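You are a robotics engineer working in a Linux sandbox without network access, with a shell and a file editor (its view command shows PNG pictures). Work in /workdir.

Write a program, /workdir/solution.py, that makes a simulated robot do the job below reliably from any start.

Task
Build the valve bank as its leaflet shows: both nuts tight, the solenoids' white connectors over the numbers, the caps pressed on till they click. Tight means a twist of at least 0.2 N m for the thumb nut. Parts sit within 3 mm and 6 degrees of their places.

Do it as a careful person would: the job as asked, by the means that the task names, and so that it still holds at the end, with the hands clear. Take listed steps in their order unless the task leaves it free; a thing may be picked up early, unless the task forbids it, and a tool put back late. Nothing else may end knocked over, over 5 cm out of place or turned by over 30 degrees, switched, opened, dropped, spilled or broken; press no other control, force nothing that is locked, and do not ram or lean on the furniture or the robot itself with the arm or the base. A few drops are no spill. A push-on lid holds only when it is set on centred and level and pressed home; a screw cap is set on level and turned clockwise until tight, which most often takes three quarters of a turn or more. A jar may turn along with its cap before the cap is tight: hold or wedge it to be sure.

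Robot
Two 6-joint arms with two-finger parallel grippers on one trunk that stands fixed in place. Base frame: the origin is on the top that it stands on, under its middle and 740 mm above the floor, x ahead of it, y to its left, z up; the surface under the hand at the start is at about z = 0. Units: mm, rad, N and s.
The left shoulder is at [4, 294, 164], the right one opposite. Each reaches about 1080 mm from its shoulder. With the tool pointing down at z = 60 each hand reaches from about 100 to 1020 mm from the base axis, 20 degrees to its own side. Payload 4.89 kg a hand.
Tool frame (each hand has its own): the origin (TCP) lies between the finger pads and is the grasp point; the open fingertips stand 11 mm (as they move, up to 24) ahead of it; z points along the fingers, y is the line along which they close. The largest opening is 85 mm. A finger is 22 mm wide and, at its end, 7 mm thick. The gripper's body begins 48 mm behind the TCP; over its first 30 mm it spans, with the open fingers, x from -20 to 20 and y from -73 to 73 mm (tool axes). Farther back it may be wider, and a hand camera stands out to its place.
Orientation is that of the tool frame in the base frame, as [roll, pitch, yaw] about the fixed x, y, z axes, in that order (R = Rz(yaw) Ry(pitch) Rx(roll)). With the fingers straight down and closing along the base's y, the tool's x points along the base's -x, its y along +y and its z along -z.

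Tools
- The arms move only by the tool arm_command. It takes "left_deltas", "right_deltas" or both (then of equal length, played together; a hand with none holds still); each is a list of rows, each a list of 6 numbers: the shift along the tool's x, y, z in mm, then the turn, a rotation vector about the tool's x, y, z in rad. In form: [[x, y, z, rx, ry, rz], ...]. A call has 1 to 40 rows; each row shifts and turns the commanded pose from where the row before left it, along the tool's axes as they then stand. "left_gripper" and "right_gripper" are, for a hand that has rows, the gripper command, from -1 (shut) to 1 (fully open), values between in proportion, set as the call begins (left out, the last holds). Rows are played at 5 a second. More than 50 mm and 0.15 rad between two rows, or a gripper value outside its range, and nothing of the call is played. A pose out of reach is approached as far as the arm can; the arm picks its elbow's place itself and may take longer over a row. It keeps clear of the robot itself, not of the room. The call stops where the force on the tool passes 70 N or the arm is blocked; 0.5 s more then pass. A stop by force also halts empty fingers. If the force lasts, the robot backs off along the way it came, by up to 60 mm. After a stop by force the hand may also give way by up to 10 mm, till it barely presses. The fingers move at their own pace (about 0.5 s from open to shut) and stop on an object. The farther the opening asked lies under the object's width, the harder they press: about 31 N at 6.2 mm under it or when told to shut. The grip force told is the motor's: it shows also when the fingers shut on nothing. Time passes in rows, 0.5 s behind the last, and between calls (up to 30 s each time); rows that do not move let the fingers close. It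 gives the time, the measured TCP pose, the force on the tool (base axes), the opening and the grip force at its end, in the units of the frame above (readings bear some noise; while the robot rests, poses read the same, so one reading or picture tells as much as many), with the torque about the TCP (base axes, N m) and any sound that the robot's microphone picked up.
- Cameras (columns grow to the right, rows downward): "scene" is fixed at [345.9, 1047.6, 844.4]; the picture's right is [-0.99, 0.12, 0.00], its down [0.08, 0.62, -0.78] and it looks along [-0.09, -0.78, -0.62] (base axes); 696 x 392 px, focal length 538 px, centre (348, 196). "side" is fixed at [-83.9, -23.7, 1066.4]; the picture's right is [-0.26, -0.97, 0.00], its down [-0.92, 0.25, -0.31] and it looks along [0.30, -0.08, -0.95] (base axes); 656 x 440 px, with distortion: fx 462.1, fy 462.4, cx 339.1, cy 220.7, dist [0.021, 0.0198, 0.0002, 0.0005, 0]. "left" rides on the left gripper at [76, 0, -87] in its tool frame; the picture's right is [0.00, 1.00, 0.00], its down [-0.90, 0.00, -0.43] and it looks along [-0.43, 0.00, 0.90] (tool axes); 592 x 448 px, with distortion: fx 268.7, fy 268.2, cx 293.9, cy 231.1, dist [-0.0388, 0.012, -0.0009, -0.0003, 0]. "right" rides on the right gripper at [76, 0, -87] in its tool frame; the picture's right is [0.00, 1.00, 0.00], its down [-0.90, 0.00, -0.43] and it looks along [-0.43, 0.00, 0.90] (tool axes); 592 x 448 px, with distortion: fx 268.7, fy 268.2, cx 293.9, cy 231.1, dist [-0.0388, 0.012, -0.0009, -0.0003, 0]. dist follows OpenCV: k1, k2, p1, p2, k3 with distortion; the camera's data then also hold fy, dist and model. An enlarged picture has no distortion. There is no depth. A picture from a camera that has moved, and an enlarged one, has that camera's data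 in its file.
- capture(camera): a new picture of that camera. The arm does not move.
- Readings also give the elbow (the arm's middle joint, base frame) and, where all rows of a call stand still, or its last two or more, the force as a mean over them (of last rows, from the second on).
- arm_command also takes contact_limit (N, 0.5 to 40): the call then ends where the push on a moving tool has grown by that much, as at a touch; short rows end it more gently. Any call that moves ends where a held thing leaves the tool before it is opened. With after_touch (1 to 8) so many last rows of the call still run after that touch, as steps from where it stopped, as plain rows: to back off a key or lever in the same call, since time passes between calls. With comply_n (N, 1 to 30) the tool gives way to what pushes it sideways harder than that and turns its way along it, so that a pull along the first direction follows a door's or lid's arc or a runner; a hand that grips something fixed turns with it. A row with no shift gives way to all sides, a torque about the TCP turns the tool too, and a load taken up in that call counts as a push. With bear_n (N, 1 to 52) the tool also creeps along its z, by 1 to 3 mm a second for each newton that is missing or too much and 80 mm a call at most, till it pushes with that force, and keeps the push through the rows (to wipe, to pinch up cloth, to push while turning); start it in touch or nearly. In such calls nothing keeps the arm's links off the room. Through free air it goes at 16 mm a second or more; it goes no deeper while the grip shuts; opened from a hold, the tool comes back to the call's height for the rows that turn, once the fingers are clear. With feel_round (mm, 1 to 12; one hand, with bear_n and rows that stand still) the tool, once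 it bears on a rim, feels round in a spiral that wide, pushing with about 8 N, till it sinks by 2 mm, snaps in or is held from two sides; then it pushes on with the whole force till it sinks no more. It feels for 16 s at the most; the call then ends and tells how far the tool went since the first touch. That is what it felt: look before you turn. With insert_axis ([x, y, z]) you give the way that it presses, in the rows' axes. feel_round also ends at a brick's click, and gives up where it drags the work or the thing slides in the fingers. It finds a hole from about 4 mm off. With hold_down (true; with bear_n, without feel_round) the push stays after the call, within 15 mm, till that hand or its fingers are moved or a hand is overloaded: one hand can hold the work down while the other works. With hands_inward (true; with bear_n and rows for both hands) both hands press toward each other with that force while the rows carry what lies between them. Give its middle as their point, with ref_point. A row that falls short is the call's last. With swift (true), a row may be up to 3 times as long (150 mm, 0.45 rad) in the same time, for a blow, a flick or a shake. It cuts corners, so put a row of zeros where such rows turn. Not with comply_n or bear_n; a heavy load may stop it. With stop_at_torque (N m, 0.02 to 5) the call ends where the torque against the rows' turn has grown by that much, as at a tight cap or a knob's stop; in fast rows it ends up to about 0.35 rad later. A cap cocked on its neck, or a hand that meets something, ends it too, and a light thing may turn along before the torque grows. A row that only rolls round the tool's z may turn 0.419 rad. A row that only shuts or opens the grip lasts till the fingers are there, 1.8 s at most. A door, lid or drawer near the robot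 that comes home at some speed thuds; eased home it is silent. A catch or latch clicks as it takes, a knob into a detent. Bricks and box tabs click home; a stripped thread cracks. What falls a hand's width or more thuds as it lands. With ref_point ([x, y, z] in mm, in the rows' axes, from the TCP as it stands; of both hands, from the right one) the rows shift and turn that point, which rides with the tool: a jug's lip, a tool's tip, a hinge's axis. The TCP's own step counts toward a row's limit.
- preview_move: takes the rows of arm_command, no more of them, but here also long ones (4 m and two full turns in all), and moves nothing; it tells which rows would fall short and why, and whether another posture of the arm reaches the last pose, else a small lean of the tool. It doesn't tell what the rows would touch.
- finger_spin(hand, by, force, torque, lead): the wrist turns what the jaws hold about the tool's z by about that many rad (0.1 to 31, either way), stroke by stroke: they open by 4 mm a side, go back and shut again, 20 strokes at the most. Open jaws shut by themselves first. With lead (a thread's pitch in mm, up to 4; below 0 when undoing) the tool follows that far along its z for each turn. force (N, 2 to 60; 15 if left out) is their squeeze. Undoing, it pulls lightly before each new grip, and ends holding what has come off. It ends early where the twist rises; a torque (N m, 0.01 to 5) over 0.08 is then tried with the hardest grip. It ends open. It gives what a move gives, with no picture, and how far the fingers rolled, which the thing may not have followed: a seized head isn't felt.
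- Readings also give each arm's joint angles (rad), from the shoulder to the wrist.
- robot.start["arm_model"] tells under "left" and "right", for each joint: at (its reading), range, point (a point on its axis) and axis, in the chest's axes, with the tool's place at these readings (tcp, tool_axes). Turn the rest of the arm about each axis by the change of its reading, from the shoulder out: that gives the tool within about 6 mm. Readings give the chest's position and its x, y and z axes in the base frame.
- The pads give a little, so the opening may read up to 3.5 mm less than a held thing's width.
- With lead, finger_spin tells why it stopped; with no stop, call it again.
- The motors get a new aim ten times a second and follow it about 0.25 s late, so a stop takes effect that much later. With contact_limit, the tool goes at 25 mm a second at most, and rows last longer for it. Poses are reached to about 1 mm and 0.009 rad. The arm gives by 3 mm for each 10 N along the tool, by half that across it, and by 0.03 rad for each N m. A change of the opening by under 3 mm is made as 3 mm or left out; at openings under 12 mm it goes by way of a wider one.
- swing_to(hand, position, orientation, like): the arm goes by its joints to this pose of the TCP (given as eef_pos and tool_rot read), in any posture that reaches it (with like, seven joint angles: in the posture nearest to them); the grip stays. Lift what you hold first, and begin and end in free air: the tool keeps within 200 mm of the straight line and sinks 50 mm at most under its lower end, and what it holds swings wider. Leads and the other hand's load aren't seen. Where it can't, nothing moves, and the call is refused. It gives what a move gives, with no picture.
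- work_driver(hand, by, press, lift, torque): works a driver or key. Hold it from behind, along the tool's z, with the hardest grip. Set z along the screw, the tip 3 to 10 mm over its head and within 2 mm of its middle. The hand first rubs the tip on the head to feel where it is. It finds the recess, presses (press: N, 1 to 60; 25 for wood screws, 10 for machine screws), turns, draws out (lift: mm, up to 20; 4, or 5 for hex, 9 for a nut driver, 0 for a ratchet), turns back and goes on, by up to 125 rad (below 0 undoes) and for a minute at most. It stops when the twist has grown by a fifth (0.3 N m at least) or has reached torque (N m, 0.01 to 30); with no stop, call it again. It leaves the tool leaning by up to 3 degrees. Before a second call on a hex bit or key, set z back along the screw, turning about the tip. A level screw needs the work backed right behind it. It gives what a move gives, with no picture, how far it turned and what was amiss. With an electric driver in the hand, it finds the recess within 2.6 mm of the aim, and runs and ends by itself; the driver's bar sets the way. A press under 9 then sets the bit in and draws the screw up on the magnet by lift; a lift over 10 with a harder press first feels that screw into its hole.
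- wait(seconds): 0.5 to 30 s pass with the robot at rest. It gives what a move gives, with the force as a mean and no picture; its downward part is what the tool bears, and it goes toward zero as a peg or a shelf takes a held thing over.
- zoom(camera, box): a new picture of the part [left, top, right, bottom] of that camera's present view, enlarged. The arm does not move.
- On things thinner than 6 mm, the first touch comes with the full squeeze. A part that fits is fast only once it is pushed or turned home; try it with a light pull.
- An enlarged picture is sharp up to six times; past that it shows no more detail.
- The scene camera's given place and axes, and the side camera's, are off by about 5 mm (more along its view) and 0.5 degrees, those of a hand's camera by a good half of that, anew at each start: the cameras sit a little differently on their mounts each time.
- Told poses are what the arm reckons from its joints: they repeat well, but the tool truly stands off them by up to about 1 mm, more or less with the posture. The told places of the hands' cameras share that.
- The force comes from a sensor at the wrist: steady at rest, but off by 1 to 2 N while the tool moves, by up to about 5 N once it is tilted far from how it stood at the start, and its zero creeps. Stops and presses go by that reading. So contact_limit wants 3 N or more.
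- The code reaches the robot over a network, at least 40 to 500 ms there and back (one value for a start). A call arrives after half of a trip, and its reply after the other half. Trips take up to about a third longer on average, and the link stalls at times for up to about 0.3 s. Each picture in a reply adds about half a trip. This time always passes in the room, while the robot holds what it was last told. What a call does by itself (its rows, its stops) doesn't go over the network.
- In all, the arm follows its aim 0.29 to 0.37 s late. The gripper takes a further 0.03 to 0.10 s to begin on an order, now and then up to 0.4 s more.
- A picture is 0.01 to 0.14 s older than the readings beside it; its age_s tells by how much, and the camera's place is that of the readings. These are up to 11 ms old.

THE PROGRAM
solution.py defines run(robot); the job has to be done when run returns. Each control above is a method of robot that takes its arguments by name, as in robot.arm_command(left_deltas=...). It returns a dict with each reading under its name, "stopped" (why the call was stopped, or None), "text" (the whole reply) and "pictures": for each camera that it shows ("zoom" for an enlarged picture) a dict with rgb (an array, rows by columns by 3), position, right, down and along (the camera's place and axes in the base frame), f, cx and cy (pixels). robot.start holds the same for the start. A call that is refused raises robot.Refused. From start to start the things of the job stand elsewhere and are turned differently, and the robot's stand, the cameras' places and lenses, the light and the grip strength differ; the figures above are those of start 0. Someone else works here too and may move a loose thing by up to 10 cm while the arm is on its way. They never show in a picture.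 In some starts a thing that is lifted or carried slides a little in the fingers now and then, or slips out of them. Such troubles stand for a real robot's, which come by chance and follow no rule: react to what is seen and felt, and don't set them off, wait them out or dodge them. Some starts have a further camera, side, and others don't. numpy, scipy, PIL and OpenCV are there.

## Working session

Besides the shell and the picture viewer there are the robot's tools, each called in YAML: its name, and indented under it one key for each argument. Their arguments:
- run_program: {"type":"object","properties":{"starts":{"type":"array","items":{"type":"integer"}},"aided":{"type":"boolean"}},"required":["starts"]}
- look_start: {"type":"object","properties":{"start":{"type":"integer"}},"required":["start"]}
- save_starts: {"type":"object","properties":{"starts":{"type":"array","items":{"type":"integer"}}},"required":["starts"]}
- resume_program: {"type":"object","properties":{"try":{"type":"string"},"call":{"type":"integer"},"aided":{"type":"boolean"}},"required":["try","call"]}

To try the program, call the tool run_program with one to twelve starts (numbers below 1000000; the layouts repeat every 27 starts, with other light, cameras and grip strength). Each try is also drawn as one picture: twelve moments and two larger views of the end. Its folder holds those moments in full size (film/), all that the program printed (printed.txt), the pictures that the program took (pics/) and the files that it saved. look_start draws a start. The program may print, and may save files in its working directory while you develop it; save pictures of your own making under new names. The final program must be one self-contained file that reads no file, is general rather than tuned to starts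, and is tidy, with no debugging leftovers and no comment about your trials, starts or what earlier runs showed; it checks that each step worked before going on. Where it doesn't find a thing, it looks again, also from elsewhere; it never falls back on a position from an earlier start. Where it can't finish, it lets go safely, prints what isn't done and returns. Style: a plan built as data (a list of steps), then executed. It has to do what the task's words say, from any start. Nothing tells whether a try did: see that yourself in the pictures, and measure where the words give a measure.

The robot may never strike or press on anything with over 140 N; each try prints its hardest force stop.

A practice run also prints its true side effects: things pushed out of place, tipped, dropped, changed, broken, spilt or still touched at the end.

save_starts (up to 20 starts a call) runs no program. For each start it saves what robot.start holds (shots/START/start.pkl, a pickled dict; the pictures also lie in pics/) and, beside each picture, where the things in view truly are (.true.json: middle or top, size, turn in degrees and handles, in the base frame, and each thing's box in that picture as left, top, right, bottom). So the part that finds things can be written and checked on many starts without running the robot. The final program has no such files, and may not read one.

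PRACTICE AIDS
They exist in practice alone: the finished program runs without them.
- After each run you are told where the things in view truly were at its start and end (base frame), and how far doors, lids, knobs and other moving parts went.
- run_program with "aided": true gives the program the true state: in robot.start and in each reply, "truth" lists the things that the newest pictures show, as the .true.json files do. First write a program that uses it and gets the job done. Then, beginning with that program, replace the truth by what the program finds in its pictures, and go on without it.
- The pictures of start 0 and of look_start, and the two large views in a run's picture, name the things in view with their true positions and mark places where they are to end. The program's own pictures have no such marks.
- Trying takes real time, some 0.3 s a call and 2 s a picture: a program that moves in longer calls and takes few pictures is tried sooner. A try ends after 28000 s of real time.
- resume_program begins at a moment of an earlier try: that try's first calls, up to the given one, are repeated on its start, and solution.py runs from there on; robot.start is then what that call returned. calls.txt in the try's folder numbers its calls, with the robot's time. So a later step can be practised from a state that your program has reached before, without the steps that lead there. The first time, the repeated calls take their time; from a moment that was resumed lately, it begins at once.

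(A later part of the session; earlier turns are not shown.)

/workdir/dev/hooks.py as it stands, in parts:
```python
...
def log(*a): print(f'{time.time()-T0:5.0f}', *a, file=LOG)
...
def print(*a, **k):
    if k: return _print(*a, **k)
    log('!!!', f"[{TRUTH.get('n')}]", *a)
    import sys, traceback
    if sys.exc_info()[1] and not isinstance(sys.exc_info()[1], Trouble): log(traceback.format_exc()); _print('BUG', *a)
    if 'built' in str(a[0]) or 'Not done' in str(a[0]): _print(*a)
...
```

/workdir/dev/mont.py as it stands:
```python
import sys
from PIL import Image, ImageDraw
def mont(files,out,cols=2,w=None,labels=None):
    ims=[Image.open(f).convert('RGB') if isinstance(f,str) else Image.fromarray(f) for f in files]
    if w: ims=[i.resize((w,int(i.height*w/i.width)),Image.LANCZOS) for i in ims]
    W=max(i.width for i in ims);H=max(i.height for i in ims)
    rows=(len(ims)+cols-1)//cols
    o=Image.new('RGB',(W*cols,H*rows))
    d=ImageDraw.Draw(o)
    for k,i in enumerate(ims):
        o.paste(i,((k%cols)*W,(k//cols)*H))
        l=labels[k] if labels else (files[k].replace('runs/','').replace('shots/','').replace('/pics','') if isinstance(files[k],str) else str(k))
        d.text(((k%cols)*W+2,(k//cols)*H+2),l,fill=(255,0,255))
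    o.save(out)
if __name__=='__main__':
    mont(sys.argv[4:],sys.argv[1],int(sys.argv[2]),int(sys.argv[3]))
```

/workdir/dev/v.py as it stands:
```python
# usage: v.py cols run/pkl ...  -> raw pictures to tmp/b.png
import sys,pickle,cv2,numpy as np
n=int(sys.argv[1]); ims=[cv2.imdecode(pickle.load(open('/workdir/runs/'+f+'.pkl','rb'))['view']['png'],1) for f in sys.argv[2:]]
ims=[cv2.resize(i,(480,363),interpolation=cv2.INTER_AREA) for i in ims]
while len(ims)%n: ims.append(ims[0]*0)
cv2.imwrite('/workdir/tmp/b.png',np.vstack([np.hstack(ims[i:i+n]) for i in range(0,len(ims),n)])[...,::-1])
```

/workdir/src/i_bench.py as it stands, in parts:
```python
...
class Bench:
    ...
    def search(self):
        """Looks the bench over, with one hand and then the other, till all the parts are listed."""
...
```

run_program:
  starts: [0,1,4,7,8,9,11,12,13,18,19,22]
  aided: true

```text
start 0: the program ran to its end; ended at 743 s after 495 calls; force stops 0; side effects: vb bar was dropped, not set down; picture: runs/041_start0/film.png
truly, at the start (base frame, mm): valve cartridge middle [312.0, 61.0, 39.0], turned -15.0 degrees; valve cartridge middle [350.0, 248.0, 39.0], turned -160.0 degrees; valve cartridge middle [339.0, 133.0, 39.0], turned 61.0 degrees; clamp bar middle [200.0, 259.0, 18.0], turned -91.0 degrees; red solenoid middle [163.0, -322.0, 16.0], turned -3.0 degrees; black solenoid middle [326.0, -61.0, 16.0], turned -104.0 degrees; green solenoid middle [361.0, -431.0, 16.0], turned -128.0 degrees; thumb nut middle [47.0, -130.0, 9.0], turned -53.0 degrees; thumb nut middle [228.0, -246.0, 9.0], turned -14.0 degrees; solenoid cap middle [137.0, -264.0, 8.0], turned 153.0 degrees; solenoid cap middle [322.0, -118.0, 8.0], turned -91.0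 degrees; solenoid cap middle [13.0, -76.0, 8.0], turned -72.0 degrees; valve bank leaflet middle [485.0, -53.0, 133.0], turned -92.0 degrees; stock carton middle [549.0, -370.0, 50.0], turned -89.0 degrees; stock carton middle [549.0, -550.0, 65.0], turned -90.0 degrees; stock carton middle [549.0, 264.0, 45.0], turned -91.0 degrees
truly, at the end (base frame, mm): valve cartridge middle [204.0, -1.0, 61.0], turned -87.0 degrees; valve cartridge middle [204.0, -105.0, 61.0], turned -115.0 degrees; valve cartridge middle [204.0, -53.0, 61.0], turned 101.0 degrees; clamp bar middle [204.0, -52.0, 54.0], turned -90.0 degrees; red solenoid middle [163.0, -322.0, 16.0], turned -3.0 degrees; black solenoid middle [336.0, -68.0, 16.0], turned -105.0 degrees; green solenoid middle [361.0, -431.0, 16.0], turned -128.0 degrees; thumb nut middle [47.0, -130.0, 9.0], turned -53.0 degrees; thumb nut middle [228.0, -246.0, 9.0], turned -14.0 degrees; solenoid cap middle [137.0, -264.0, 8.0], turned 153.0 degrees; solenoid cap middle [322.0, -118.0, 8.0], turned -91.0 degrees; solenoid cap middle [13.0, -76.0, 8.0], turned -72.0 degrees

start 1: the program ran to its end; ended at 663 s after 480 calls; force stops 0; side effects: vb bar was dropped, not set down; picture: runs/041_start1/film.png
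truly, at the start (base frame, mm): valve cartridge middle [306.0, 152.0, 39.0], turned -131.0 degrees; valve cartridge middle [164.0, 65.0, 39.0], turned 115.0 degrees; valve cartridge middle [241.0, 301.0, 39.0], turned 60.0 degrees; clamp bar middle [120.0, 229.0, 18.0], turned -55.0 degrees; red solenoid middle [247.0, -360.0, 16.0], turned 145.0 degrees; black solenoid middle [373.0, -222.0, 16.0], turned 93.0 degrees; green solenoid middle [344.0, -342.0, 16.0], turned -1.0 degrees; thumb nut middle [177.0, -242.0, 9.0], turned 35.0 degrees; thumb nut middle [296.0, -298.0, 9.0], turned 72.0 degrees; solenoid cap middle [378.0, -14.0, 8.0], turned -47.0 degrees; solenoid cap middle [324.0, -84.0, 8.0], turned 132.0 degrees; solenoid cap middle [394.0, -77.0, 8.0], turned -168.0 degrees; valve bank leaflet middle [528.0, -3.0, 133.0], turned -90.0 degrees; stock carton middle [599.0, -320.0, 50.0], turned -90.0 degrees; stock carton middle [599.0, 314.0, 45.0], turned -91.0 degrees; cartridge rack middle [327.0, 297.0, 10.0], turned -90.0 degrees
truly, at the end (base frame, mm): valve cartridge middle [254.0, -3.0, 61.0], turned -101.0 degrees; valve cartridge middle [255.0, -55.0, 61.0], turned 123.0 degrees; valve cartridge middle [254.0, 49.0, 61.0], turned 119.0 degrees; clamp bar middle [255.0, -2.0, 54.0], turned 90.0 degrees; red solenoid middle [247.0, -360.0, 16.0], turned 145.0 degrees; black solenoid middle [373.0, -222.0, 16.0], turned 93.0 degrees; green solenoid middle [344.0, -342.0, 16.0], turned -1.0 degrees; thumb nut middle [177.0, -242.0, 9.0], turned 35.0 degrees; thumb nut middle [296.0, -298.0, 9.0], turned 72.0 degrees; solenoid cap middle [378.0, -14.0, 8.0], turned -47.0 degrees; solenoid cap middle [324.0, -84.0, 8.0], turned 132.0 degrees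; solenoid cap middle [394.0, -77.0, 8.0], turned -168.0 degrees

start 4: the program ran to its end; ended at 708 s after 468 calls; force stops 0; side effects: none; picture: runs/041_start4/film.png
truly, at the start (base frame, mm): valve cartridge middle [346.0, 58.0, 39.0], turned -139.0 degrees; valve cartridge middle [319.0, 164.0, 39.0], turned 118.0 degrees; valve cartridge middle [361.0, -6.0, 39.0], turned 130.0 degrees; clamp bar middle [245.0, 311.0, 18.0], turned -84.0 degrees; red solenoid middle [300.0, -278.0, 16.0], turned -69.0 degrees; black solenoid middle [77.0, -174.0, 16.0], turned -130.0 degrees; green solenoid middle [188.0, -11.0, 16.0], turned 82.0 degrees; thumb nut middle [333.0, -333.0, 9.0], turned 95.0 degrees; thumb nut middle [275.0, -380.0, 9.0], turned 168.0 degrees; solenoid cap middle [209.0, -394.0, 8.0], turned -11.0 degrees; solenoid cap middle [135.0, -40.0, 8.0], turned -154.0 degrees; solenoid cap middle [290.0, -200.0, 8.0], turned 110.0 degrees; stock carton middle [599.0, -320.0, 50.0], turned -90.0 degrees; stock carton middle [599.0, 314.0, 45.0], turned -91.0 degrees; valve bank leaflet middle [543.0, -1.0, 133.0], turned -89.0 degrees; stock carton middle [599.0, -500.0, 65.0], turned -90.0 degrees
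truly, at the end (base frame, mm): valve cartridge middle [254.0, -56.0, 61.0], turned -123.0 degrees; valve cartridge middle [254.0, 49.0, 61.0], turned -9.0 degrees; valve cartridge middle [255.0, -3.0, 61.0], turned 146.0 degrees; clamp bar middle [323.0, -6.0, 4.0], turned -91.0 degrees; red solenoid middle [300.0, -278.0, 16.0], turned -69.0 degrees; black solenoid middle [77.0, -174.0, 16.0], turned -130.0 degrees; green solenoid middle [395.0, -409.0, 16.0], turned -90.0 degrees; thumb nut middle [333.0, -333.0, 9.0], turned 95.0 degrees; thumb nut middle [275.0, -380.0, 9.0], turned 168.0 degrees; solenoid cap middle [209.0, -394.0, 8.0], turned -11.0 degrees; solenoid cap middle [135.0, -40.0, 8.0], turned -154.0 degrees; solenoid cap middle [371.0, -208.0, 8.0], turned 110.0 degrees

start 7: the program ran to its end; ended at 1145 s after 816 calls; force stops 0; side effects: vb bar was dropped, not set down; picture: runs/041_start7/film.png
truly, at the start (base frame, mm): valve cartridge middle [159.0, 52.0, 39.0], turned -170.0 degrees; valve cartridge middle [377.0, 142.0, 39.0], turned 121.0 degrees; valve cartridge middle [350.0, -61.0, 39.0], turned -22.0 degrees; clamp bar middle [212.0, 332.0, 18.0], turned -91.0 degrees; red solenoid middle [313.0, -465.0, 16.0], turned 65.0 degrees; black solenoid middle [249.0, -293.0, 16.0], turned -38.0 degrees; green solenoid middle [386.0, -316.0, 16.0], turned 33.0 degrees; thumb nut middle [340.0, -238.0, 9.0], turned -82.0 degrees; thumb nut middle [63.0, -285.0, 9.0], turned 74.0 degrees; solenoid cap middle [100.0, -6.0, 8.0], turned -30.0 degrees; solenoid cap middle [396.0, -145.0, 8.0], turned 74.0 degrees; solenoid cap middle [346.0, -179.0, 8.0], turned -135.0 degrees; stock carton middle [599.0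, 314.0, 45.0], turned -91.0 degrees; stock carton middle [599.0, 494.0, 60.0], turned -90.0 degrees; valve bank leaflet middle [528.0, -3.0, 133.0], turned -90.0 degrees; stock carton middle [599.0, -320.0, 50.0], turned -90.0 degrees
truly, at the end (base frame, mm): valve cartridge middle [254.0, 49.0, 61.0], turned 79.0 degrees; valve cartridge middle [254.0, -55.0, 61.0], turned 122.0 degrees; valve cartridge middle [254.0, -4.0, 61.0], turned -11.0 degrees; clamp bar middle [253.0, -3.0, 54.0], turned -90.0 degrees; red solenoid middle [313.0, -465.0, 16.0], turned 65.0 degrees; black solenoid middle [249.0, -293.0, 16.0], turned -38.0 degrees; green solenoid middle [386.0, -316.0, 16.0], turned 33.0 degrees; thumb nut middle [340.0, -238.0, 9.0], turned -82.0 degrees; thumb nut middle [63.0, -285.0, 9.0], turned 74.0 degrees; solenoid cap middle [42.0, 37.0, 9.0], turned 119.0 degrees; solenoid cap middle [396.0, -145.0, 8.0], turned 74.0 degrees; solenoid cap middle [346.0, -179.0, 8.0], turned -135.0 degrees

start 8: the program ran to its end; ended at 828 s after 558 calls; force stops 0; side effects: vb bar was dropped, not set down; picture: runs/041_start8/film.png
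truly, at the start (base frame, mm): valve cartridge middle [222.0, 139.0, 45.0], turned -103.0 degrees; valve cartridge middle [94.0, 140.0, 39.0], turned -157.0 degrees; valve cartridge middle [113.0, 306.0, 39.0], turned -127.0 degrees; clamp bar middle [228.0, 310.0, 18.0], turned -89.0 degrees; red solenoid middle [134.0, -118.0, 16.0], turned 125.0 degrees; black solenoid middle [102.0, 6.0, 16.0], turned -95.0 degrees; green solenoid middle [403.0, -388.0, 16.0], turned 86.0 degrees; thumb nut middle [260.0, -275.0, 9.0], turned -152.0 degrees; thumb nut middle [255.0, -387.0, 9.0], turned -14.0 degrees; solenoid cap middle [164.0, 88.0, 8.0], turned 80.0 degrees; solenoid cap middle [267.0, -481.0, 8.0], turned 44.0 degrees; solenoid cap middle [91.0, -262.0, 8.0], turned 149.0 degrees; stock carton middle [599.0, 314.0, 45.0], turned -91.0 degrees; valve bank leaflet middle [504.0, -3.0, 133.0], turned -88.0 degrees; stock carton middle [599.0, -320.0, 50.0], turned -90.0 degrees; cartridge rack middle [327.0, 297.0, 10.0], turned -90.0 degrees
truly, at the end (base frame, mm): valve cartridge middle [254.0, -3.0, 61.0], turned -121.0 degrees; valve cartridge middle [254.0, 49.0, 61.0], turned 79.0 degrees; valve cartridge middle [254.0, -55.0, 61.0], turned -154.0 degrees; clamp bar middle [254.0, -2.0, 54.0], turned -90.0 degrees; red solenoid middle [126.0, -119.0, 16.0], turned 129.0 degrees; black solenoid middle [102.0, 6.0, 16.0], turned -95.0 degrees; green solenoid middle [403.0, -388.0, 16.0], turned 86.0 degrees; thumb nut middle [260.0, -275.0, 9.0], turned -152.0 degrees; thumb nut middle [255.0, -387.0, 9.0], turned -14.0 degrees; solenoid cap middle [164.0, 88.0, 8.0], turned 80.0 degrees; solenoid cap middle [267.0, -481.0, 8.0], turned 44.0 degrees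; solenoid cap middle [91.0, -262.0, 8.0], turned 149.0 degrees

start 9: the program ran to its end; ended at 891 s after 534 calls; force stops 0; side effects: vb bar was dropped, not set down; picture: runs/041_start9/film.png
truly, at the start (base frame, mm): valve cartridge middle [226.0, 357.0, 39.0], turned 55.0 degrees; valve cartridge middle [352.0, -147.0, 39.0], turned -152.0 degrees; valve cartridge middle [404.0, 181.0, 39.0], turned -7.0 degrees; clamp bar middle [180.0, 184.0, 18.0], turned -118.0 degrees; red solenoid middle [235.0, -596.0, 16.0], turned -83.0 degrees; black solenoid middle [175.0, -91.0, 16.0], turned 66.0 degrees; green solenoid middle [287.0, -326.0, 16.0], turned 27.0 degrees; thumb nut middle [381.0, -399.0, 9.0], turned 44.0 degrees; thumb nut middle [389.0, -451.0, 9.0], turned -77.0 degrees; solenoid cap middle [390.0, -42.0, 8.0], turned -147.0 degrees; solenoid cap middle [332.0, -504.0, 8.0], turned 91.0 degrees; solenoid cap middle [105.0, -223.0, 8.0], turned 16.0 degrees; stock carton middle [599.0, -420.0, 50.0], turned -89.0 degrees; stock carton middle [599.0, 394.0, 60.0], turned -89.0 degrees; valve bank leaflet middle [528.0, -103.0, 133.0], turned -90.0 degrees; stock carton middle [599.0, 214.0, 45.0], turned -91.0 degrees
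truly, at the end (base frame, mm): valve cartridge middle [254.0, -51.0, 61.0], turned -79.0 degrees; valve cartridge middle [254.0, -102.0, 61.0], turned -101.0 degrees; valve cartridge middle [254.0, -155.0, 61.0], turned 34.0 degrees; clamp bar middle [314.0, -109.0, 40.0], turned -162.0 degrees; red solenoid middle [235.0, -596.0, 16.0], turned -83.0 degrees; black solenoid middle [145.0, -4.0, 16.0], turned -135.0 degrees; green solenoid middle [287.0, -326.0, 16.0], turned 27.0 degrees; thumb nut middle [381.0, -399.0, 9.0], turned 44.0 degrees; thumb nut middle [389.0, -451.0, 9.0], turned -77.0 degrees; solenoid cap middle [370.0, 46.0, 8.0], turned 108.0 degrees; solenoid cap middle [332.0, -504.0, 8.0], turned 91.0 degrees; solenoid cap middle [105.0, -223.0, 8.0], turned 16.0 degrees

start 11: the program ran to its end; ended at 634 s after 383 calls; force stops 0; side effects: none; picture: runs/041_start11/film.png
truly, at the start (base frame, mm): valve cartridge middle [371.0, 108.0, 39.0], turned 10.0 degrees; valve cartridge middle [84.0, 203.0, 39.0], turned 119.0 degrees; valve cartridge middle [424.0, 280.0, 39.0], turned -47.0 degrees; clamp bar middle [249.0, 341.0, 18.0], turned -89.0 degrees; red solenoid middle [325.0, -237.0, 16.0], turned -78.0 degrees; black solenoid middle [234.0, -212.0, 16.0], turned 147.0 degrees; green solenoid middle [220.0, -460.0, 16.0], turned -13.0 degrees; thumb nut middle [325.0, -450.0, 9.0], turned -21.0 degrees; thumb nut middle [43.0, -197.0, 9.0], turned -114.0 degrees; solenoid cap middle [78.0, 17.0, 8.0], turned -72.0 degrees; solenoid cap middle [302.0, -291.0, 8.0], turned -5.0 degrees; solenoid cap middle [387.0, -341.0, 8.0], turned -59.0 degrees; stock carton middle [599.0, 314.0, 45.0], turned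 -91.0 degrees; stock carton middle [599.0, 494.0, 60.0], turned -90.0 degrees; stock carton middle [599.0, -320.0, 50.0], turned -90.0 degrees; valve bank leaflet middle [528.0, -3.0, 133.0], turned -90.0 degrees
truly, at the end (base frame, mm): valve cartridge middle [254.0, -3.0, 61.0], turned 25.0 degrees; valve cartridge middle [254.0, 49.0, 61.0], turned 176.0 degrees; valve cartridge middle [254.0, -55.0, 61.0], turned 36.0 degrees; clamp bar middle [322.0, 1.0, 4.0], turned -88.0 degrees; red solenoid middle [325.0, -237.0, 16.0], turned -78.0 degrees; black solenoid middle [234.0, -212.0, 16.0], turned 147.0 degrees; green solenoid middle [220.0, -460.0, 16.0], turned -13.0 degrees; thumb nut middle [325.0, -450.0, 9.0], turned -21.0 degrees; thumb nut middle [43.0, -197.0, 9.0], turned -114.0 degrees; solenoid cap middle [78.0, 17.0, 8.0], turned -72.0 degrees; solenoid cap middle [302.0, -291.0, 8.0], turned -5.0 degrees; solenoid cap middle [387.0, -341.0, 8.0], turned -59.0 degrees

start 12: the program ran to its end; ended at 1059 s after 628 calls; force stops 0; side effects: vb bar was dropped, not set down; picture: runs/041_start12/film.png
truly, at the start (base frame, mm): valve cartridge middle [326.0, 106.0, 39.0], turned 9.0 degrees; valve cartridge middle [363.0, 302.0, 39.0], turned -50.0 degrees; valve cartridge middle [14.0, 234.0, 39.0], turned -98.0 degrees; clamp bar middle [202.0, 336.0, 18.0], turned -89.0 degrees; red solenoid middle [101.0, -15.0, 16.0], turned 90.0 degrees; black solenoid middle [113.0, 75.0, 16.0], turned -75.0 degrees; green solenoid middle [355.0, -260.0, 16.0], turned -141.0 degrees; thumb nut middle [300.0, -39.0, 9.0], turned -74.0 degrees; thumb nut middle [260.0, -369.0, 9.0], turned 64.0 degrees; solenoid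 cap middle [94.0, -269.0, 8.0], turned 104.0 degrees; solenoid cap middle [131.0, -313.0, 8.0], turned 128.0 degrees; solenoid cap middle [206.0, -252.0, 8.0], turned 162.0 degrees; valve bank leaflet middle [485.0, 43.0, 133.0], turned -91.0 degrees; stock carton middle [549.0, -270.0, 50.0], turned -90.0 degrees; stock carton middle [549.0, 364.0, 45.0], turned -91.0 degrees; cartridge rack middle [326.0, 310.0, 10.0], turned -84.0 degrees
truly, at the end (base frame, mm): valve cartridge middle [204.0, 47.0, 61.0], turned 22.0 degrees; valve cartridge middle [204.0, -5.0, 61.0], turned -7.0 degrees; valve cartridge middle [204.0, 99.0, 61.0], turned 146.0 degrees; clamp bar middle [269.0, -2.0, 7.0], turned -92.0 degrees; red solenoid middle [90.0, -17.0, 16.0], turned 93.0 degrees; black solenoid middle [112.0, 79.0, 16.0], turned -75.0 degrees; green solenoid middle [355.0, -260.0, 16.0], turned -141.0 degrees; thumb nut middle [170.0, -177.0, 9.0], turned -60.0 degrees; thumb nut middle [260.0, -369.0, 9.0], turned 64.0 degrees; solenoid cap middle [94.0, -269.0, 8.0], turned 104.0 degrees; solenoid cap middle [131.0, -313.0, 8.0], turned 128.0 degrees; solenoid cap middle [206.0, -252.0, 8.0], turned 162.0 degrees

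start 13: the program ran to its end; ended at 554 s after 350 calls; force stops 0; side effects: vb bar was dropped, not set down; picture: runs/041_start13/film.png
truly, at the start (base frame, mm): valve cartridge middle [413.0, 422.0, 39.0], turned -24.0 degrees; valve cartridge middle [388.0, 22.0, 39.0], turned -160.0 degrees; valve cartridge middle [426.0, 278.0, 39.0], turned 78.0 degrees; clamp bar middle [189.0, 221.0, 18.0], turned -119.0 degrees; red solenoid middle [267.0, -381.0, 16.0], turned -111.0 degrees; black solenoid middle [311.0, -303.0, 16.0], turned 160.0 degrees; green solenoid middle [314.0, -190.0, 16.0], turned -121.0 degrees; thumb nut middle [90.0, -244.0, 9.0], turned 54.0 degrees; thumb nut middle [303.0, -458.0, 9.0], turned -148.0 degrees; solenoid cap middle [433.0, -287.0, 8.0], turned -52.0 degrees; solenoid cap middle [339.0, 34.0, 8.0], turned -29.0 degrees; solenoid cap middle [163.0, -229.0, 8.0], turned -174.0 degrees; stock carton middle [599.0, 314.0, 45.0], turned -91.0 degrees; stock carton middle [599.0, -320.0, 50.0], turned -90.0 degrees; stock carton middle [599.0, 494.0, 60.0], turned -90.0 degrees; valve bank leaflet middle [528.0, -3.0, 133.0], turned -90.0 degrees
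truly, at the end (base frame, mm): valve cartridge middle [254.0, -55.0, 61.0], turned -69.0 degrees; valve cartridge middle [254.0, 49.0, 61.0], turned 139.0 degrees; valve cartridge middle [254.0, -3.0, 61.0], turned 138.0 degrees; clamp bar middle [184.0, -8.0, 4.0], turned -90.0 degrees; red solenoid middle [267.0, -381.0, 16.0], turned -111.0 degrees; black solenoid middle [311.0, -303.0, 16.0], turned 160.0 degrees; green solenoid middle [314.0, -190.0, 16.0], turned -121.0 degrees; thumb nut middle [90.0, -244.0, 9.0], turned 54.0 degrees; thumb nut middle [303.0, -458.0, 9.0], turned -148.0 degrees; solenoid cap middle [433.0, -287.0, 8.0], turned -52.0 degrees; solenoid cap middle [339.0, 34.0, 8.0], turned -29.0 degrees; solenoid cap middle [163.0, -229.0, 8.0], turned -174.0 degrees

start 18: the program ran to its end; ended at 780 s after 483 calls; force stops 0; side effects: none; picture: runs/041_start18/film.png
truly, at the start (base frame, mm): valve cartridge middle [398.0, 214.0, 39.0], turned -117.0 degrees; valve cartridge middle [331.0, 39.0, 39.0], turned -7.0 degrees; valve cartridge middle [224.0, 469.0, 39.0], turned -43.0 degrees; clamp bar middle [180.0, 313.0, 18.0], turned -100.0 degrees; red solenoid middle [189.0, -231.0, 16.0], turned 53.0 degrees; black solenoid middle [152.0, 27.0, 16.0], turned -53.0 degrees; green solenoid middle [264.0, -423.0, 16.0], turned -6.0 degrees; thumb nut middle [242.0, -338.0, 9.0], turned 68.0 degrees; thumb nut middle [329.0, -378.0, 9.0], turned -125.0 degrees; solenoid cap middle [364.0, -148.0, 8.0], turned 98.0 degrees; solenoid cap middle [111.0, -124.0, 8.0], turned -37.0 degrees; solenoid cap middle [352.0, -247.0, 8.0], turned -9.0 degrees; valve bank leaflet middle [533.0, 0.0, 133.0],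 turned -90.0 degrees; stock carton middle [599.0, -320.0, 50.0], turned -90.0 degrees; stock carton middle [599.0, 314.0, 45.0], turned -91.0 degrees; cartridge rack middle [327.0, 297.0, 10.0], turned -90.0 degrees
truly, at the end (base frame, mm): valve cartridge middle [254.0, -3.0, 61.0], turned -69.0 degrees; valve cartridge middle [254.0, 50.0, 61.0], turned -125.0 degrees; valve cartridge middle [254.0, -55.0, 61.0], turned -74.0 degrees; clamp bar middle [416.0, -365.0, 4.0], turned -87.0 degrees; red solenoid middle [189.0, -231.0, 16.0], turned 53.0 degrees; black solenoid middle [139.0, 20.0, 16.0], turned -65.0 degrees; green solenoid middle [264.0, -423.0, 16.0], turned -6.0 degrees; thumb nut middle [242.0, -338.0, 9.0], turned 68.0 degrees; thumb nut middle [329.0, -378.0, 9.0], turned -125.0 degrees; solenoid cap middle [364.0, -148.0, 8.0], turned 98.0 degrees; solenoid cap middle [111.0, -124.0, 8.0], turned -37.0 degrees; solenoid cap middle [372.0, -55.0, 8.0], turned -99.0 degrees

start 19: the program ran to its end; ended at 740 s after 551 calls; force stops 0; side effects: vb bar was dropped, not set down; picture: runs/041_start19/film.png
truly, at the start (base frame, mm): valve cartridge middle [347.0, 132.0, 39.0], turned 35.0 degrees; valve cartridge middle [138.0, 65.0, 39.0], turned 59.0 degrees; valve cartridge middle [183.0, 156.0, 39.0], turned -61.0 degrees; clamp bar middle [256.0, 277.0, 18.0], turned -89.0 degrees; red solenoid middle [225.0, -536.0, 16.0], turned -74.0 degrees; black solenoid middle [360.0, -59.0, 16.0], turned 79.0 degrees; green solenoid middle [374.0, -462.0, 16.0], turned -22.0 degrees; thumb nut middle [149.0, -278.0, 9.0], turned -76.0 degrees; thumb nut middle [112.0, -141.0, 9.0], turned -161.0 degrees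; solenoid cap middle [397.0, 67.0, 8.0], turned 96.0 degrees; solenoid cap middle [194.0, -409.0, 8.0], turned 155.0 degrees; solenoid cap middle [265.0, -395.0, 8.0], turned 169.0 degrees; stock carton middle [599.0, 314.0, 45.0], turned -91.0 degrees; stock carton middle [599.0, 494.0, 60.0], turned -90.0 degrees; stock carton middle [599.0, -320.0, 50.0], turned -90.0 degrees; valve bank leaflet middle [528.0, -3.0, 133.0], turned -90.0 degrees
truly, at the end (base frame, mm): valve cartridge middle [254.0, -3.0, 61.0], turned 64.0 degrees; valve cartridge middle [254.0, 49.0, 61.0], turned -54.0 degrees; valve cartridge middle [254.0, -55.0, 61.0], turned -56.0 degrees; clamp bar middle [254.0, -3.0, 54.0], turned -90.0 degrees; red solenoid middle [225.0, -536.0, 16.0], turned -74.0 degrees; black solenoid middle [408.0, -60.0, 16.0], turned 59.0 degrees; green solenoid middle [374.0, -462.0, 16.0], turned -22.0 degrees; thumb nut middle [149.0, -278.0, 9.0], turned -76.0 degrees; thumb nut middle [112.0, -141.0, 9.0], turned -161.0 degrees; solenoid cap middle [423.0, 66.0, 8.0], turned 76.0 degrees; solenoid cap middle [194.0, -409.0, 8.0], turned 155.0 degrees; solenoid cap middle [265.0, -395.0, 8.0], turned 169.0 degrees

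start 22: the program ran to its end; ended at 669 s after 404 calls; force stops 0; side effects: vb bar was dropped, not set down; picture: runs/041_start22/film.png
truly, at the start (base frame, mm): valve cartridge middle [71.0, 166.0, 39.0], turned -72.0 degrees; valve cartridge middle [407.0, 291.0, 39.0], turned 7.0 degrees; valve cartridge middle [342.0, 118.0, 39.0], turned -42.0 degrees; clamp bar middle [240.0, 219.0, 18.0], turned -90.0 degrees; red solenoid middle [393.0, -272.0, 16.0], turned 3.0 degrees; black solenoid middle [362.0, -162.0, 16.0], turned -86.0 degrees; green solenoid middle [375.0, -370.0, 16.0], turned -111.0 degrees; thumb nut middle [246.0, -430.0, 9.0], turned -100.0 degrees; solenoid cap middle [431.0, -331.0, 8.0], turned 138.0 degrees; solenoid cap middle [370.0, 10.0, 8.0], turned -122.0 degrees; solenoid cap middle [199.0, -262.0, 8.0], turned 129.0 degrees; valve bank leaflet middle [532.0, -58.0, 133.0], turned -90.0 degrees; stock carton middle [599.0, 264.0, 45.0], turned -91.0 degrees; stock carton middle [599.0, -370.0, 50.0], turned -90.0 degrees; stock carton middle [599.0, -550.0, 65.0], turned -90.0 degrees; cartridge rack middle [327.0, 247.0, 10.0], turned -90.0 degrees
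truly, at the end (base frame, mm): valve cartridge middle [254.0, -1.0, 61.0], turned -15.0 degrees; valve cartridge middle [254.0, -105.0, 61.0], turned 56.0 degrees; valve cartridge middle [254.0, -53.0, 61.0], turned -23.0 degrees; clamp bar middle [185.0, -30.0, 4.0], turned -89.0 degrees; red solenoid middle [393.0, -272.0, 16.0], turned 3.0 degrees; black solenoid middle [362.0, -162.0, 16.0], turned -86.0 degrees; green solenoid middle [375.0, -370.0, 16.0], turned -111.0 degrees; thumb nut middle [246.0, -430.0, 9.0], turned -100.0 degrees; thumb nut middle [87.0, -297.0, 9.0], turned 7.0 degrees; solenoid cap middle [431.0, -331.0, 8.0], turned 138.0 degrees; solenoid cap middle [370.0, 10.0, 8.0], turned -122.0 degrees; solenoid cap middle [199.0, -262.0, 8.0], turned 129.0 degrees
```

```bash
cd /workdir
cat > dev/ds.py <<'E'
# compact summary of a drop-harness batch
import sys,glob,re,itertools
for d in sorted(glob.glob(f'/workdir/runs/{sys.argv[1]}_start*'),key=lambda p:int(p.split('start')[1])):
    out=[]
    for l in open(d+'/log.txt'):
        if 'TOSSED' in l: out.append('\n   '+re.sub(r'\s+','',l.split('] ',1)[1]).replace('[([','').replace(')]','').replace('],',' ')[:int(sys.argv[2]) if len(sys.argv)>2 else 60] if '] ' in l else l)
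        elif '!!!' in l: out.append(re.sub(r'.*?\] [^:]*: ','',l.strip()).replace('neither hand can get at a','NOGRIP').replace('the held thing left the tool; the commanded pose is now the measured one','DROP').replace('is no longer where it was seen','GONE').replace('the ','').replace('clamp bar','')[-45:].strip())
        elif 'STUCK' in l: out.append('STUCK')
        elif ' near' in l and 'relay' in l: out.append('relay:'+re.search(r'(left|right) (.*?) w (\d+)',l).group(2)[:5]+re.search(r' w (\d+)',l).group(1))
        elif 'replan' in l: out.append('rp')
    s=' '.join(k+(f'x{n}' if n>1 else '') for k,n in ((k,len(list(g))) for k,g in itertools.groupby(out)))
    lines=s.split('\n'); plain=[x for x in lines[1:] if len(x.split())<=2]
    print(d.split('/')[-1],len(lines)-1,'tosses,',len(plain),'plain;',lines[0]); print(*[x for x in lines[1:] if x not in plain],sep='\n')
E
python3 dev/ds.py 041
```

```text
041_start0 12 tosses, 10 plain; 
   276,-32,4 -92,0 relay:clamp36 
   278,-22,37 -177,164 relay:clamp36 
041_start1 11 tosses, 9 plain; 
   161,9,4 -78,180 fingers missed 
   173,-57,60 1,29 relay:clamp36 
041_start4 6 tosses, 3 plain; 
   314,27,40 2,18 relay:clamp36 
   168,32,30 89,13 rp relay:clamp36 GONE relay:clamp36 
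   323,-6,4 -91,180 relay:green30 stopped: stopped in row 6 (right hand): DROP relay:cap19 relay:green46 NOGRIPx5 STUCK
041_start7 12 tosses, 10 plain; 
   353,160,18 -66,7 rp relay:clamp36 stopped: stopped in row 6 (right hand): DROP 
   315,23,40 1,18 rpx4 relay:clamp36 GONE rp relay:clamp36 stopped: stopped in row 5 (right hand): DROP rpx2 NOGRIP rp relay:clamp36 GONE rpx3 relay:clamp36 stopped: stopped in row 5 (right hand): DROP rpx5 no  is found where it was seen rpx5 no  is found where it was seen rpx5 no  is found where it was seen rpx5 no  is found where it was seen rpx5 no  is found where it was seen rpx5 no  is found where it was seen rpx2 relay:clamp36 
041_start8 10 tosses, 6 plain; relay:cartr12 
   246,233,21 -94,10 relay:clamp36 
   331,-137,49 131,23 relay:clamp36 
   151,-41,18 -83,90 rp relay:clamp8 rp 
   254,-4,54 -90,180 has slid in fingers
041_start9 6 tosses, 4 plain; 
   201,-20,42 175,161 rpx5 no  is found where it was seen rpx5 no  is found where it was seen rpx4 relay:clamp36 
   312,-111,40 -162,162 relay:cap19 relay:black30 NOGRIPx2 rp relay:clamp36 something is in way where  was to standx5 NOGRIPx2 STUCK
041_start11 5 tosses, 2 plain; 
   322,69,7 -86,170 rp relay:clamp36 stopped: stopped in row 4 (right hand): DROP 
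   323,84,4 -88,180 fingers missed 
   322,1,4 -88,0 NOGRIPx5 STUCK
041_start12 11 tosses, 7 plain; 
   279,104,4 -88,180 relay:clamp36 
   140,-47,20 -85,172 relay:clamp36 
   286,1,15 -106,156 rp relay:thumb25 NOGRIP rp relay:clamp36 rp relay:clamp36 
   269,-2,7 -92,10 NOGRIPx5 STUCK
041_start13 6 tosses, 5 plain; 
   184,-8,4 -90,0 NOGRIPx5 STUCK
041_start18 6 tosses, 2 plain; relay:cartr12 
   217,274,12 -100,26 relay:clamp36 
   307,-25,42 2,161 rpx2 relay:clamp36 
   152,50,34 -53,158 relay:clamp36 
   395,-298,4 -90,180 fingers missed relay:cap19 NOGRIPx5 STUCK
041_start19 12 tosses, 8 plain; 
   361,48,18 -106,90 relay:clamp8 
   311,-14,41 15,18 relay:clamp36 
   316,-160,4 67,0 relay:clamp36 
   174,56,4 -91,0 relay:clamp36 
041_start22 5 tosses, 2 plain; cartridge has slid in fingers 
   262,143,32 -76,16 relay:clamp36 GONE rp relay:clamp36 GONE relay:clamp36 
   184,-23,8 -101,5 rp 
   185,-30,4 -89,0 NOGRIPx5 STUCK
```

```bash
cd /workdir; python3 - <<'E'
import re
for s,key in ((7,'315, 23, 40'),(9,'201, -20, 42'),(9,'312, -111, 40')):
    L=open(f'runs/041_start{s}/log.txt').read().splitlines()
    i=[k for k,l in enumerate(L) if key in l][0]; n=0
    for l in L[i:i+(34 if key[0]=='3' and s==7 else 9 if key[0]=='2' else 46)]:
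        if 'replan' in l or (' id ' in l and 'blue' not in l): continue
        print(re.sub(r'\s+',' ',l).replace("'clamp bar', array",'').replace('clamp bar','bar')[:150])
    print()
E
```

```text
 1071 === TOSSED bar from [275. 8. 135.] [([315, 23, 40], 1, 18)]
 1084 id 71 blue [305. 25.] -> (([315.2, 23.6, 39.1]), 18, -179, 1.41)
 1098 id 72 blue [288. 22.] -> (([303. , 22.9, 44.4]), 17, 1, 0.76)
 1114 id 73 blue [278. 26.] -> (([305.5, 23.2, 45.4]), 14, -179, 0.85)
 1131 id 74 blue [278. 23.] -> None
 1145 id 75 blue [306. 25.] -> (([316.1, 23.5, 38.8]), 17, 1, 1.41)
 1164 id 76 blue [288. 23.] -> (([301.1, 23. , 45.2]), 18, 1, 0.72)
 1187 id 77 blue [278. 26.] -> (([305.6, 22.4, 45.6]), 14, 1, 0.85)
 1197 [406] near078 right bar w 36 lean 0.07 relay [303.5 23. 41.7] fit [-1.2 0.5] s 0.42 dz 0.0 true [10.5 0.1 -5.6] 1.0 18
 1197 !!! [406] bar over the stems: the bar is no longer where it was seen
 1208 id 79 blue [306. 25.] -> (([315.5, 23.3, 38.9]), 18, -179, 1.4)
 1223 id 80 blue [293. 22.] -> (([302.6, 22.9, 44.8]), 17, 1, 0.88)
 1245 id 81 blue [290. 24.] -> (([304.1, 22.8, 43.5]), 20, 1, 0.89)
 1253 [423] near082 right bar w 36 lean 0.35 relay [301.8 23.2 39.8] fit [-1. -0.] s 0.59 dz -0.0 true [11.9 0.3 -3.5] 1.0 18
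 1261 [428] gripped083 w 36.3 g 39.7 fit [ 0.3 -0.6] s 0.52 off [ 0.2 -0.6 0. ] slide [-0.1 -0.3] -1.0 s 0.58 true [11.6 0.5 -3.4] 1.0 18
 1263 [429] stopped in row 5 (right hand): the held thing left the tool 
 1263 !!! [429] bar over the stems: the right arm was stopped: stopped in row 5 (right hand): the held thing left the tool; the commanded pose is now 
 1280 id 84 blue [308. 25.] -> (([321. , 23.2, 37.7]), 17, -179, 1.37)
 1294 id 85 blue [297. 23.] -> (([307.7, 23.6, 42.9]), 20, 1, 0.86)
 1312 id 86 blue [297. 25.] -> (([300.3, 22.6, 18. ]), 0, 1, 0.81)
 1364 !!! [445] bar over the stems: neither hand can get at a bar
 1398 id 87 blue [308. 25.] -> (([320. , 23.1, 38.3]), 17, -179, 1.39)

 745 === TOSSED bar from [246. -9. 139.] [([201, -20, 42], 175, 161)]
 760 id 46 blue [204. -14.] -> (([200.4, -19. , 42.2]), 19, -5, 1.55)
 778 id 47 blue [220. -18.] -> (([201.3, -20.1, 44.3]), 17, 175, 1.3)
 796 id 48 blue [223. -22.] -> (([201.4, -19.9, 42.2]), 19, -5, 1.42)
 814 id 49 blue [219. -19.] -> (([200.6, -20.2, 44.1]), 17, 175, 1.33)
 830 id 50 blue [222. -22.] -> (([201.1, -19.4, 42.3]), 19, -5, 1.42)

 1270 === TOSSED bar from [ 287. -120. 143.] [([312, -111, 40], -162, 162)]
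 1289 id 71 blue [ 308. -112.] -> (([ 311.9, -110.9, 36.8]), 16, 18, 1.43)
 1318 [384] mouth073 cap facing 0.94 contrast 0.06 true [-0.3 0.3 0.5] -147.0 0
 1324 [386] near074 right cap w 19 lean 0.00 relay [391.2 -42.2 0. ] fit [-0. 0.1] s 1.00 dz -0.0 true [-0.2 0.2 0.5] -147.0 0
 1335 [392] gripped075 w 18.9 g 42.6 fit [0.4 0.1] s 1.00 off [-0.4 -0.4 0.2] slide [-0.1 0.1] -1.1 s 1.00 true [-0.6 0.1 0.5] -147.0 0
 1359 [398] stopped in row 5 (right hand): TOUCH 
 1396 [406] mouth077 black solenoid facing 0.93 contrast 0.13 true [-0.5 0.2 -0. ] 66.0 0
 1404 [408] near078 right black solenoid w 30 lean 0.00 relay [169.2 -88.4 0. ] fit [-0.8 0.3] s 0.97 dz -0.0 true [ 0.4 -0.1 -0. ] 66.0 0
 1415 [414] gripped079 w 30.1 g 43.2 fit [-0.1 -0.3] s 0.86 off [-0.4 -0.4 0.5] slide [-0.1 0.2] 0.2 s 0.85 true [ 0.5 0.3 -0. ] 66.0 1
 1447 [420] stopped in row 6 (right hand): TOUCH 
 1455 !!! [422] bar over the stems: neither hand can get at a bar
 1472 id 80 blue [ 325. -125.] -> (([ 321.3, -130.7, 4. ]), 0, 27, 0.84)
 1543 !!! [439] bar over the stems: neither hand can get at a bar
 1578 id 91 blue [323. -91.] -> (([300.8, -99.4, 18. ]), 0, 8, 0.84)
 1637 id 103 blue [ 293. -116.] -> (([ 312.9, -110.3, 40.3]), 18, 18, 1.15)
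 1656 id 104 blue [ 301. -111.] -> (([ 311.6, -111. , 40.8]), 19, 18, 1.3)
 1667 [467] near105 right bar w 36 lean 0.34 relay [ 309.9 -111.2 37. ] fit [-0.4 -0.5] s 0.90 dz 0.0 true [ 0.8 0.5 -0.8] -162.0 162
 1683 [475] gripped106 w 35.8 g 43.2 fit [ 0.4 -0.4] s 0.84 off [-0.3 -0.5 0. ] slide [ 0.2 -0.1] -0.2 s 0.86 true [ 0.4 1. -0.7] -162.0 162
 1707 [480] stopped in row 21 (right hand): TOUCH 
 1713 !!! [482] bar over the stems: something is in the way where the bar was to stand
 1731 [487] stopped in row 21 (right hand): TOUCH 
 1739 !!! [489] bar over the stems: something is in the way where the bar was to stand
```

```bash
cd /workdir; grep -A22 'gripped106' runs/041_start9/log.txt | cut -c1-140 | tail -n +2 | grep -v replan | head -24; python3 dev/v.py 4 041_start7/id072 041_start7/id073 041_start9/near105 041_start9/gripped106; cp tmp/b.png tmp/c.png; ls runs/041_start9/film | head -20
```

```text
 1707   [480] stopped in row 21 (right hand): TOUCH 
 1713 !!! [482] clamp bar over the stems: something is in the way where the clamp bar was to stand
 1731   [487] stopped in row 21 (right hand): TOUCH 
 1739 !!! [489] clamp bar over the stems: something is in the way where the clamp bar was to stand
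 1769   [494] stopped in row 21 (right hand): TOUCH 
 1778 !!! [496] clamp bar over the stems: something is in the way where the clamp bar was to stand
 1804   [501] stopped in row 21 (right hand): TOUCH 
 1814 !!! [503] clamp bar over the stems: something is in the way where the clamp bar was to stand
 1840   [508] stopped in row 21 (right hand): TOUCH 
 1848 !!! [510] clamp bar over the stems: something is in the way where the clamp bar was to stand
 1880   [516] stopped in row 6 (right hand): TOUCH 
 1886 !!! [518] clamp bar over the stems: neither hand can get at a clamp bar
 1904 id 107 blue [ 301. -111.] -> ('clamp bar', array([ 313. , -109. ,   38.9]), 18, 18, 1.42)
 1910 id 108 tan [327. 198.] -> ('rack', array([327. , 198.1,  10. ]), 0, 90, 1.17)
 1913 id 109 tan [172. 193.] -> ('bar rest', array([168.1, 192.5,   7. ]), 0, 60, 1.02)
 1916 id 110 brass [ 388. -451.] -> ('thumb nut', array([ 387.9, -451. ,    9. ]), 0, 0, 1.47)
 1921 id 111 brass [ 380. -400.] -> ('thumb nut', array([ 380.2, -399.4,    9. ]), 0, 0, 1.47)
 1924 id 112 brass [ 331. -501.] -> ('cap', array([ 330.3, -503.8,    7.5]), 0, 0, 1.21)
 1927 id 113 brass [ 106. -222.] -> ('cap', array([ 103.9, -222.6,    7.5]), 0, 0, 1.2)
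 1930 id 114 brass [370.  45.] -> ('cap', array([370.2,  46.3,   7.5]), 0, 0, 1.25)
 1934 id 115 red [ 237. -601.] -> ('red solenoid', array([ 233.2, -596.4,   16. ]), 0, -84, 1.28)
 1937 id 116 black [146.  -6.] -> ('black solenoid', array([144.3,  -2.3,  16. ]), 0, -135, 1.35)
00_0s.png
01_43s.png
02_88s.png
03_127s.png
04_192s.png
05_253s.png
06_302s.png
07_406s.png
08_557s.png
09_669s.png
10_787s.png
11_891s.png
```

View /workdir/tmp/b.png

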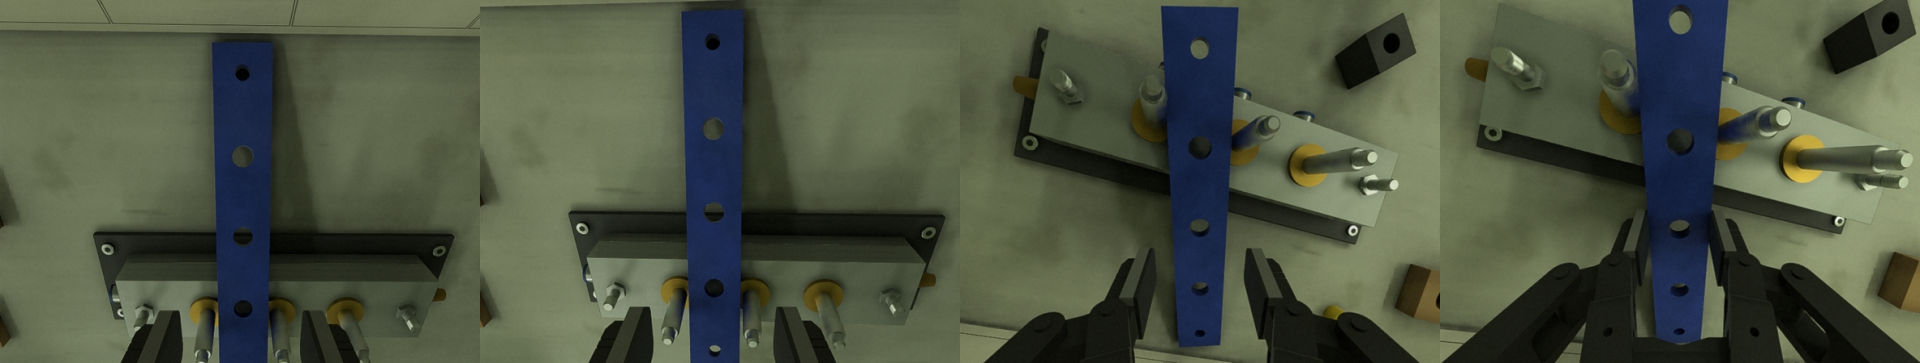

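```bash
cd /workdir; awk '$1>=1543 && $1<=1660' runs/041_start9/log.txt | grep ' id ' | sed -E 's/ +/ /g; s/array//' | cut -c1-100; grep -E '^(48[0-2]|487|494|501|508) ' runs/041_start9/calls.txt | tr '\n' ';'; python3 dev/mont.py tmp/a.png 2 600 runs/041_start9/film/09_669s.png runs/041_start9/film/10_787s.png
```

```text
 1578 id 91 blue [323. -91.] -> ('clamp bar', ([300.8, -99.4, 18. ]), 0, 8, 0.84)
 1582 id 92 tan [326. 133.] -> None
 1584 id 93 tan [327. 133.] -> None
 1587 id 94 brass [ 389. -451.] -> ('thumb nut', ([ 388.7, -450.7, 9. ]), 0, 0, 1.52)
 1591 id 95 brass [ 381. -399.] -> ('thumb nut', ([ 381.1, -399. , 9. ]), 0, 0, 1.5)
 1595 id 96 brass [372. 43.] -> ('cap', ([371.4, 46.1, 7.5]), 0, 0, 1.15)
 1598 id 97 brass [ 332. -503.] -> ('cap', ([ 331.2, -503.6, 7.5]), 0, 0, 1.26)
 1602 id 98 brass [ 108. -223.] -> ('cap', ([ 104.8, -221.7, 7.5]), 0, 0, 0.97)
 1605 id 99 red [ 238. -598.] -> ('red solenoid', ([ 233.9, -595.9, 16. ]), 0, -82, 1.34)
 1609 id 100 black [149. -3.] -> ('black solenoid', ([145.6, -1.7, 16. ]), 0, -136, 1.25)
 1613 id 101 green [ 279. -318.] -> ('green solenoid', ([ 286.7, -326. , 16. ]), 0, 27, 1.2)
 1631 id 102 tan [325. 123.] -> None
 1637 id 103 blue [ 293. -116.] -> ('clamp bar', ([ 312.9, -110.3, 40.3]), 18, 18, 1.15)
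 1656 id 104 blue [ 301. -111.] -> ('clamp bar', ([ 311.6, -111. , 40.8]), 19, 18, 1.3)
480 787.3 s arm_command;481 789.2 s arm_command;482 790.4 s arm_command;487 799.5 s arm_command;494 813.7 s arm_command;501 826.9 s arm_command;508 840.2 s arm_command;
```

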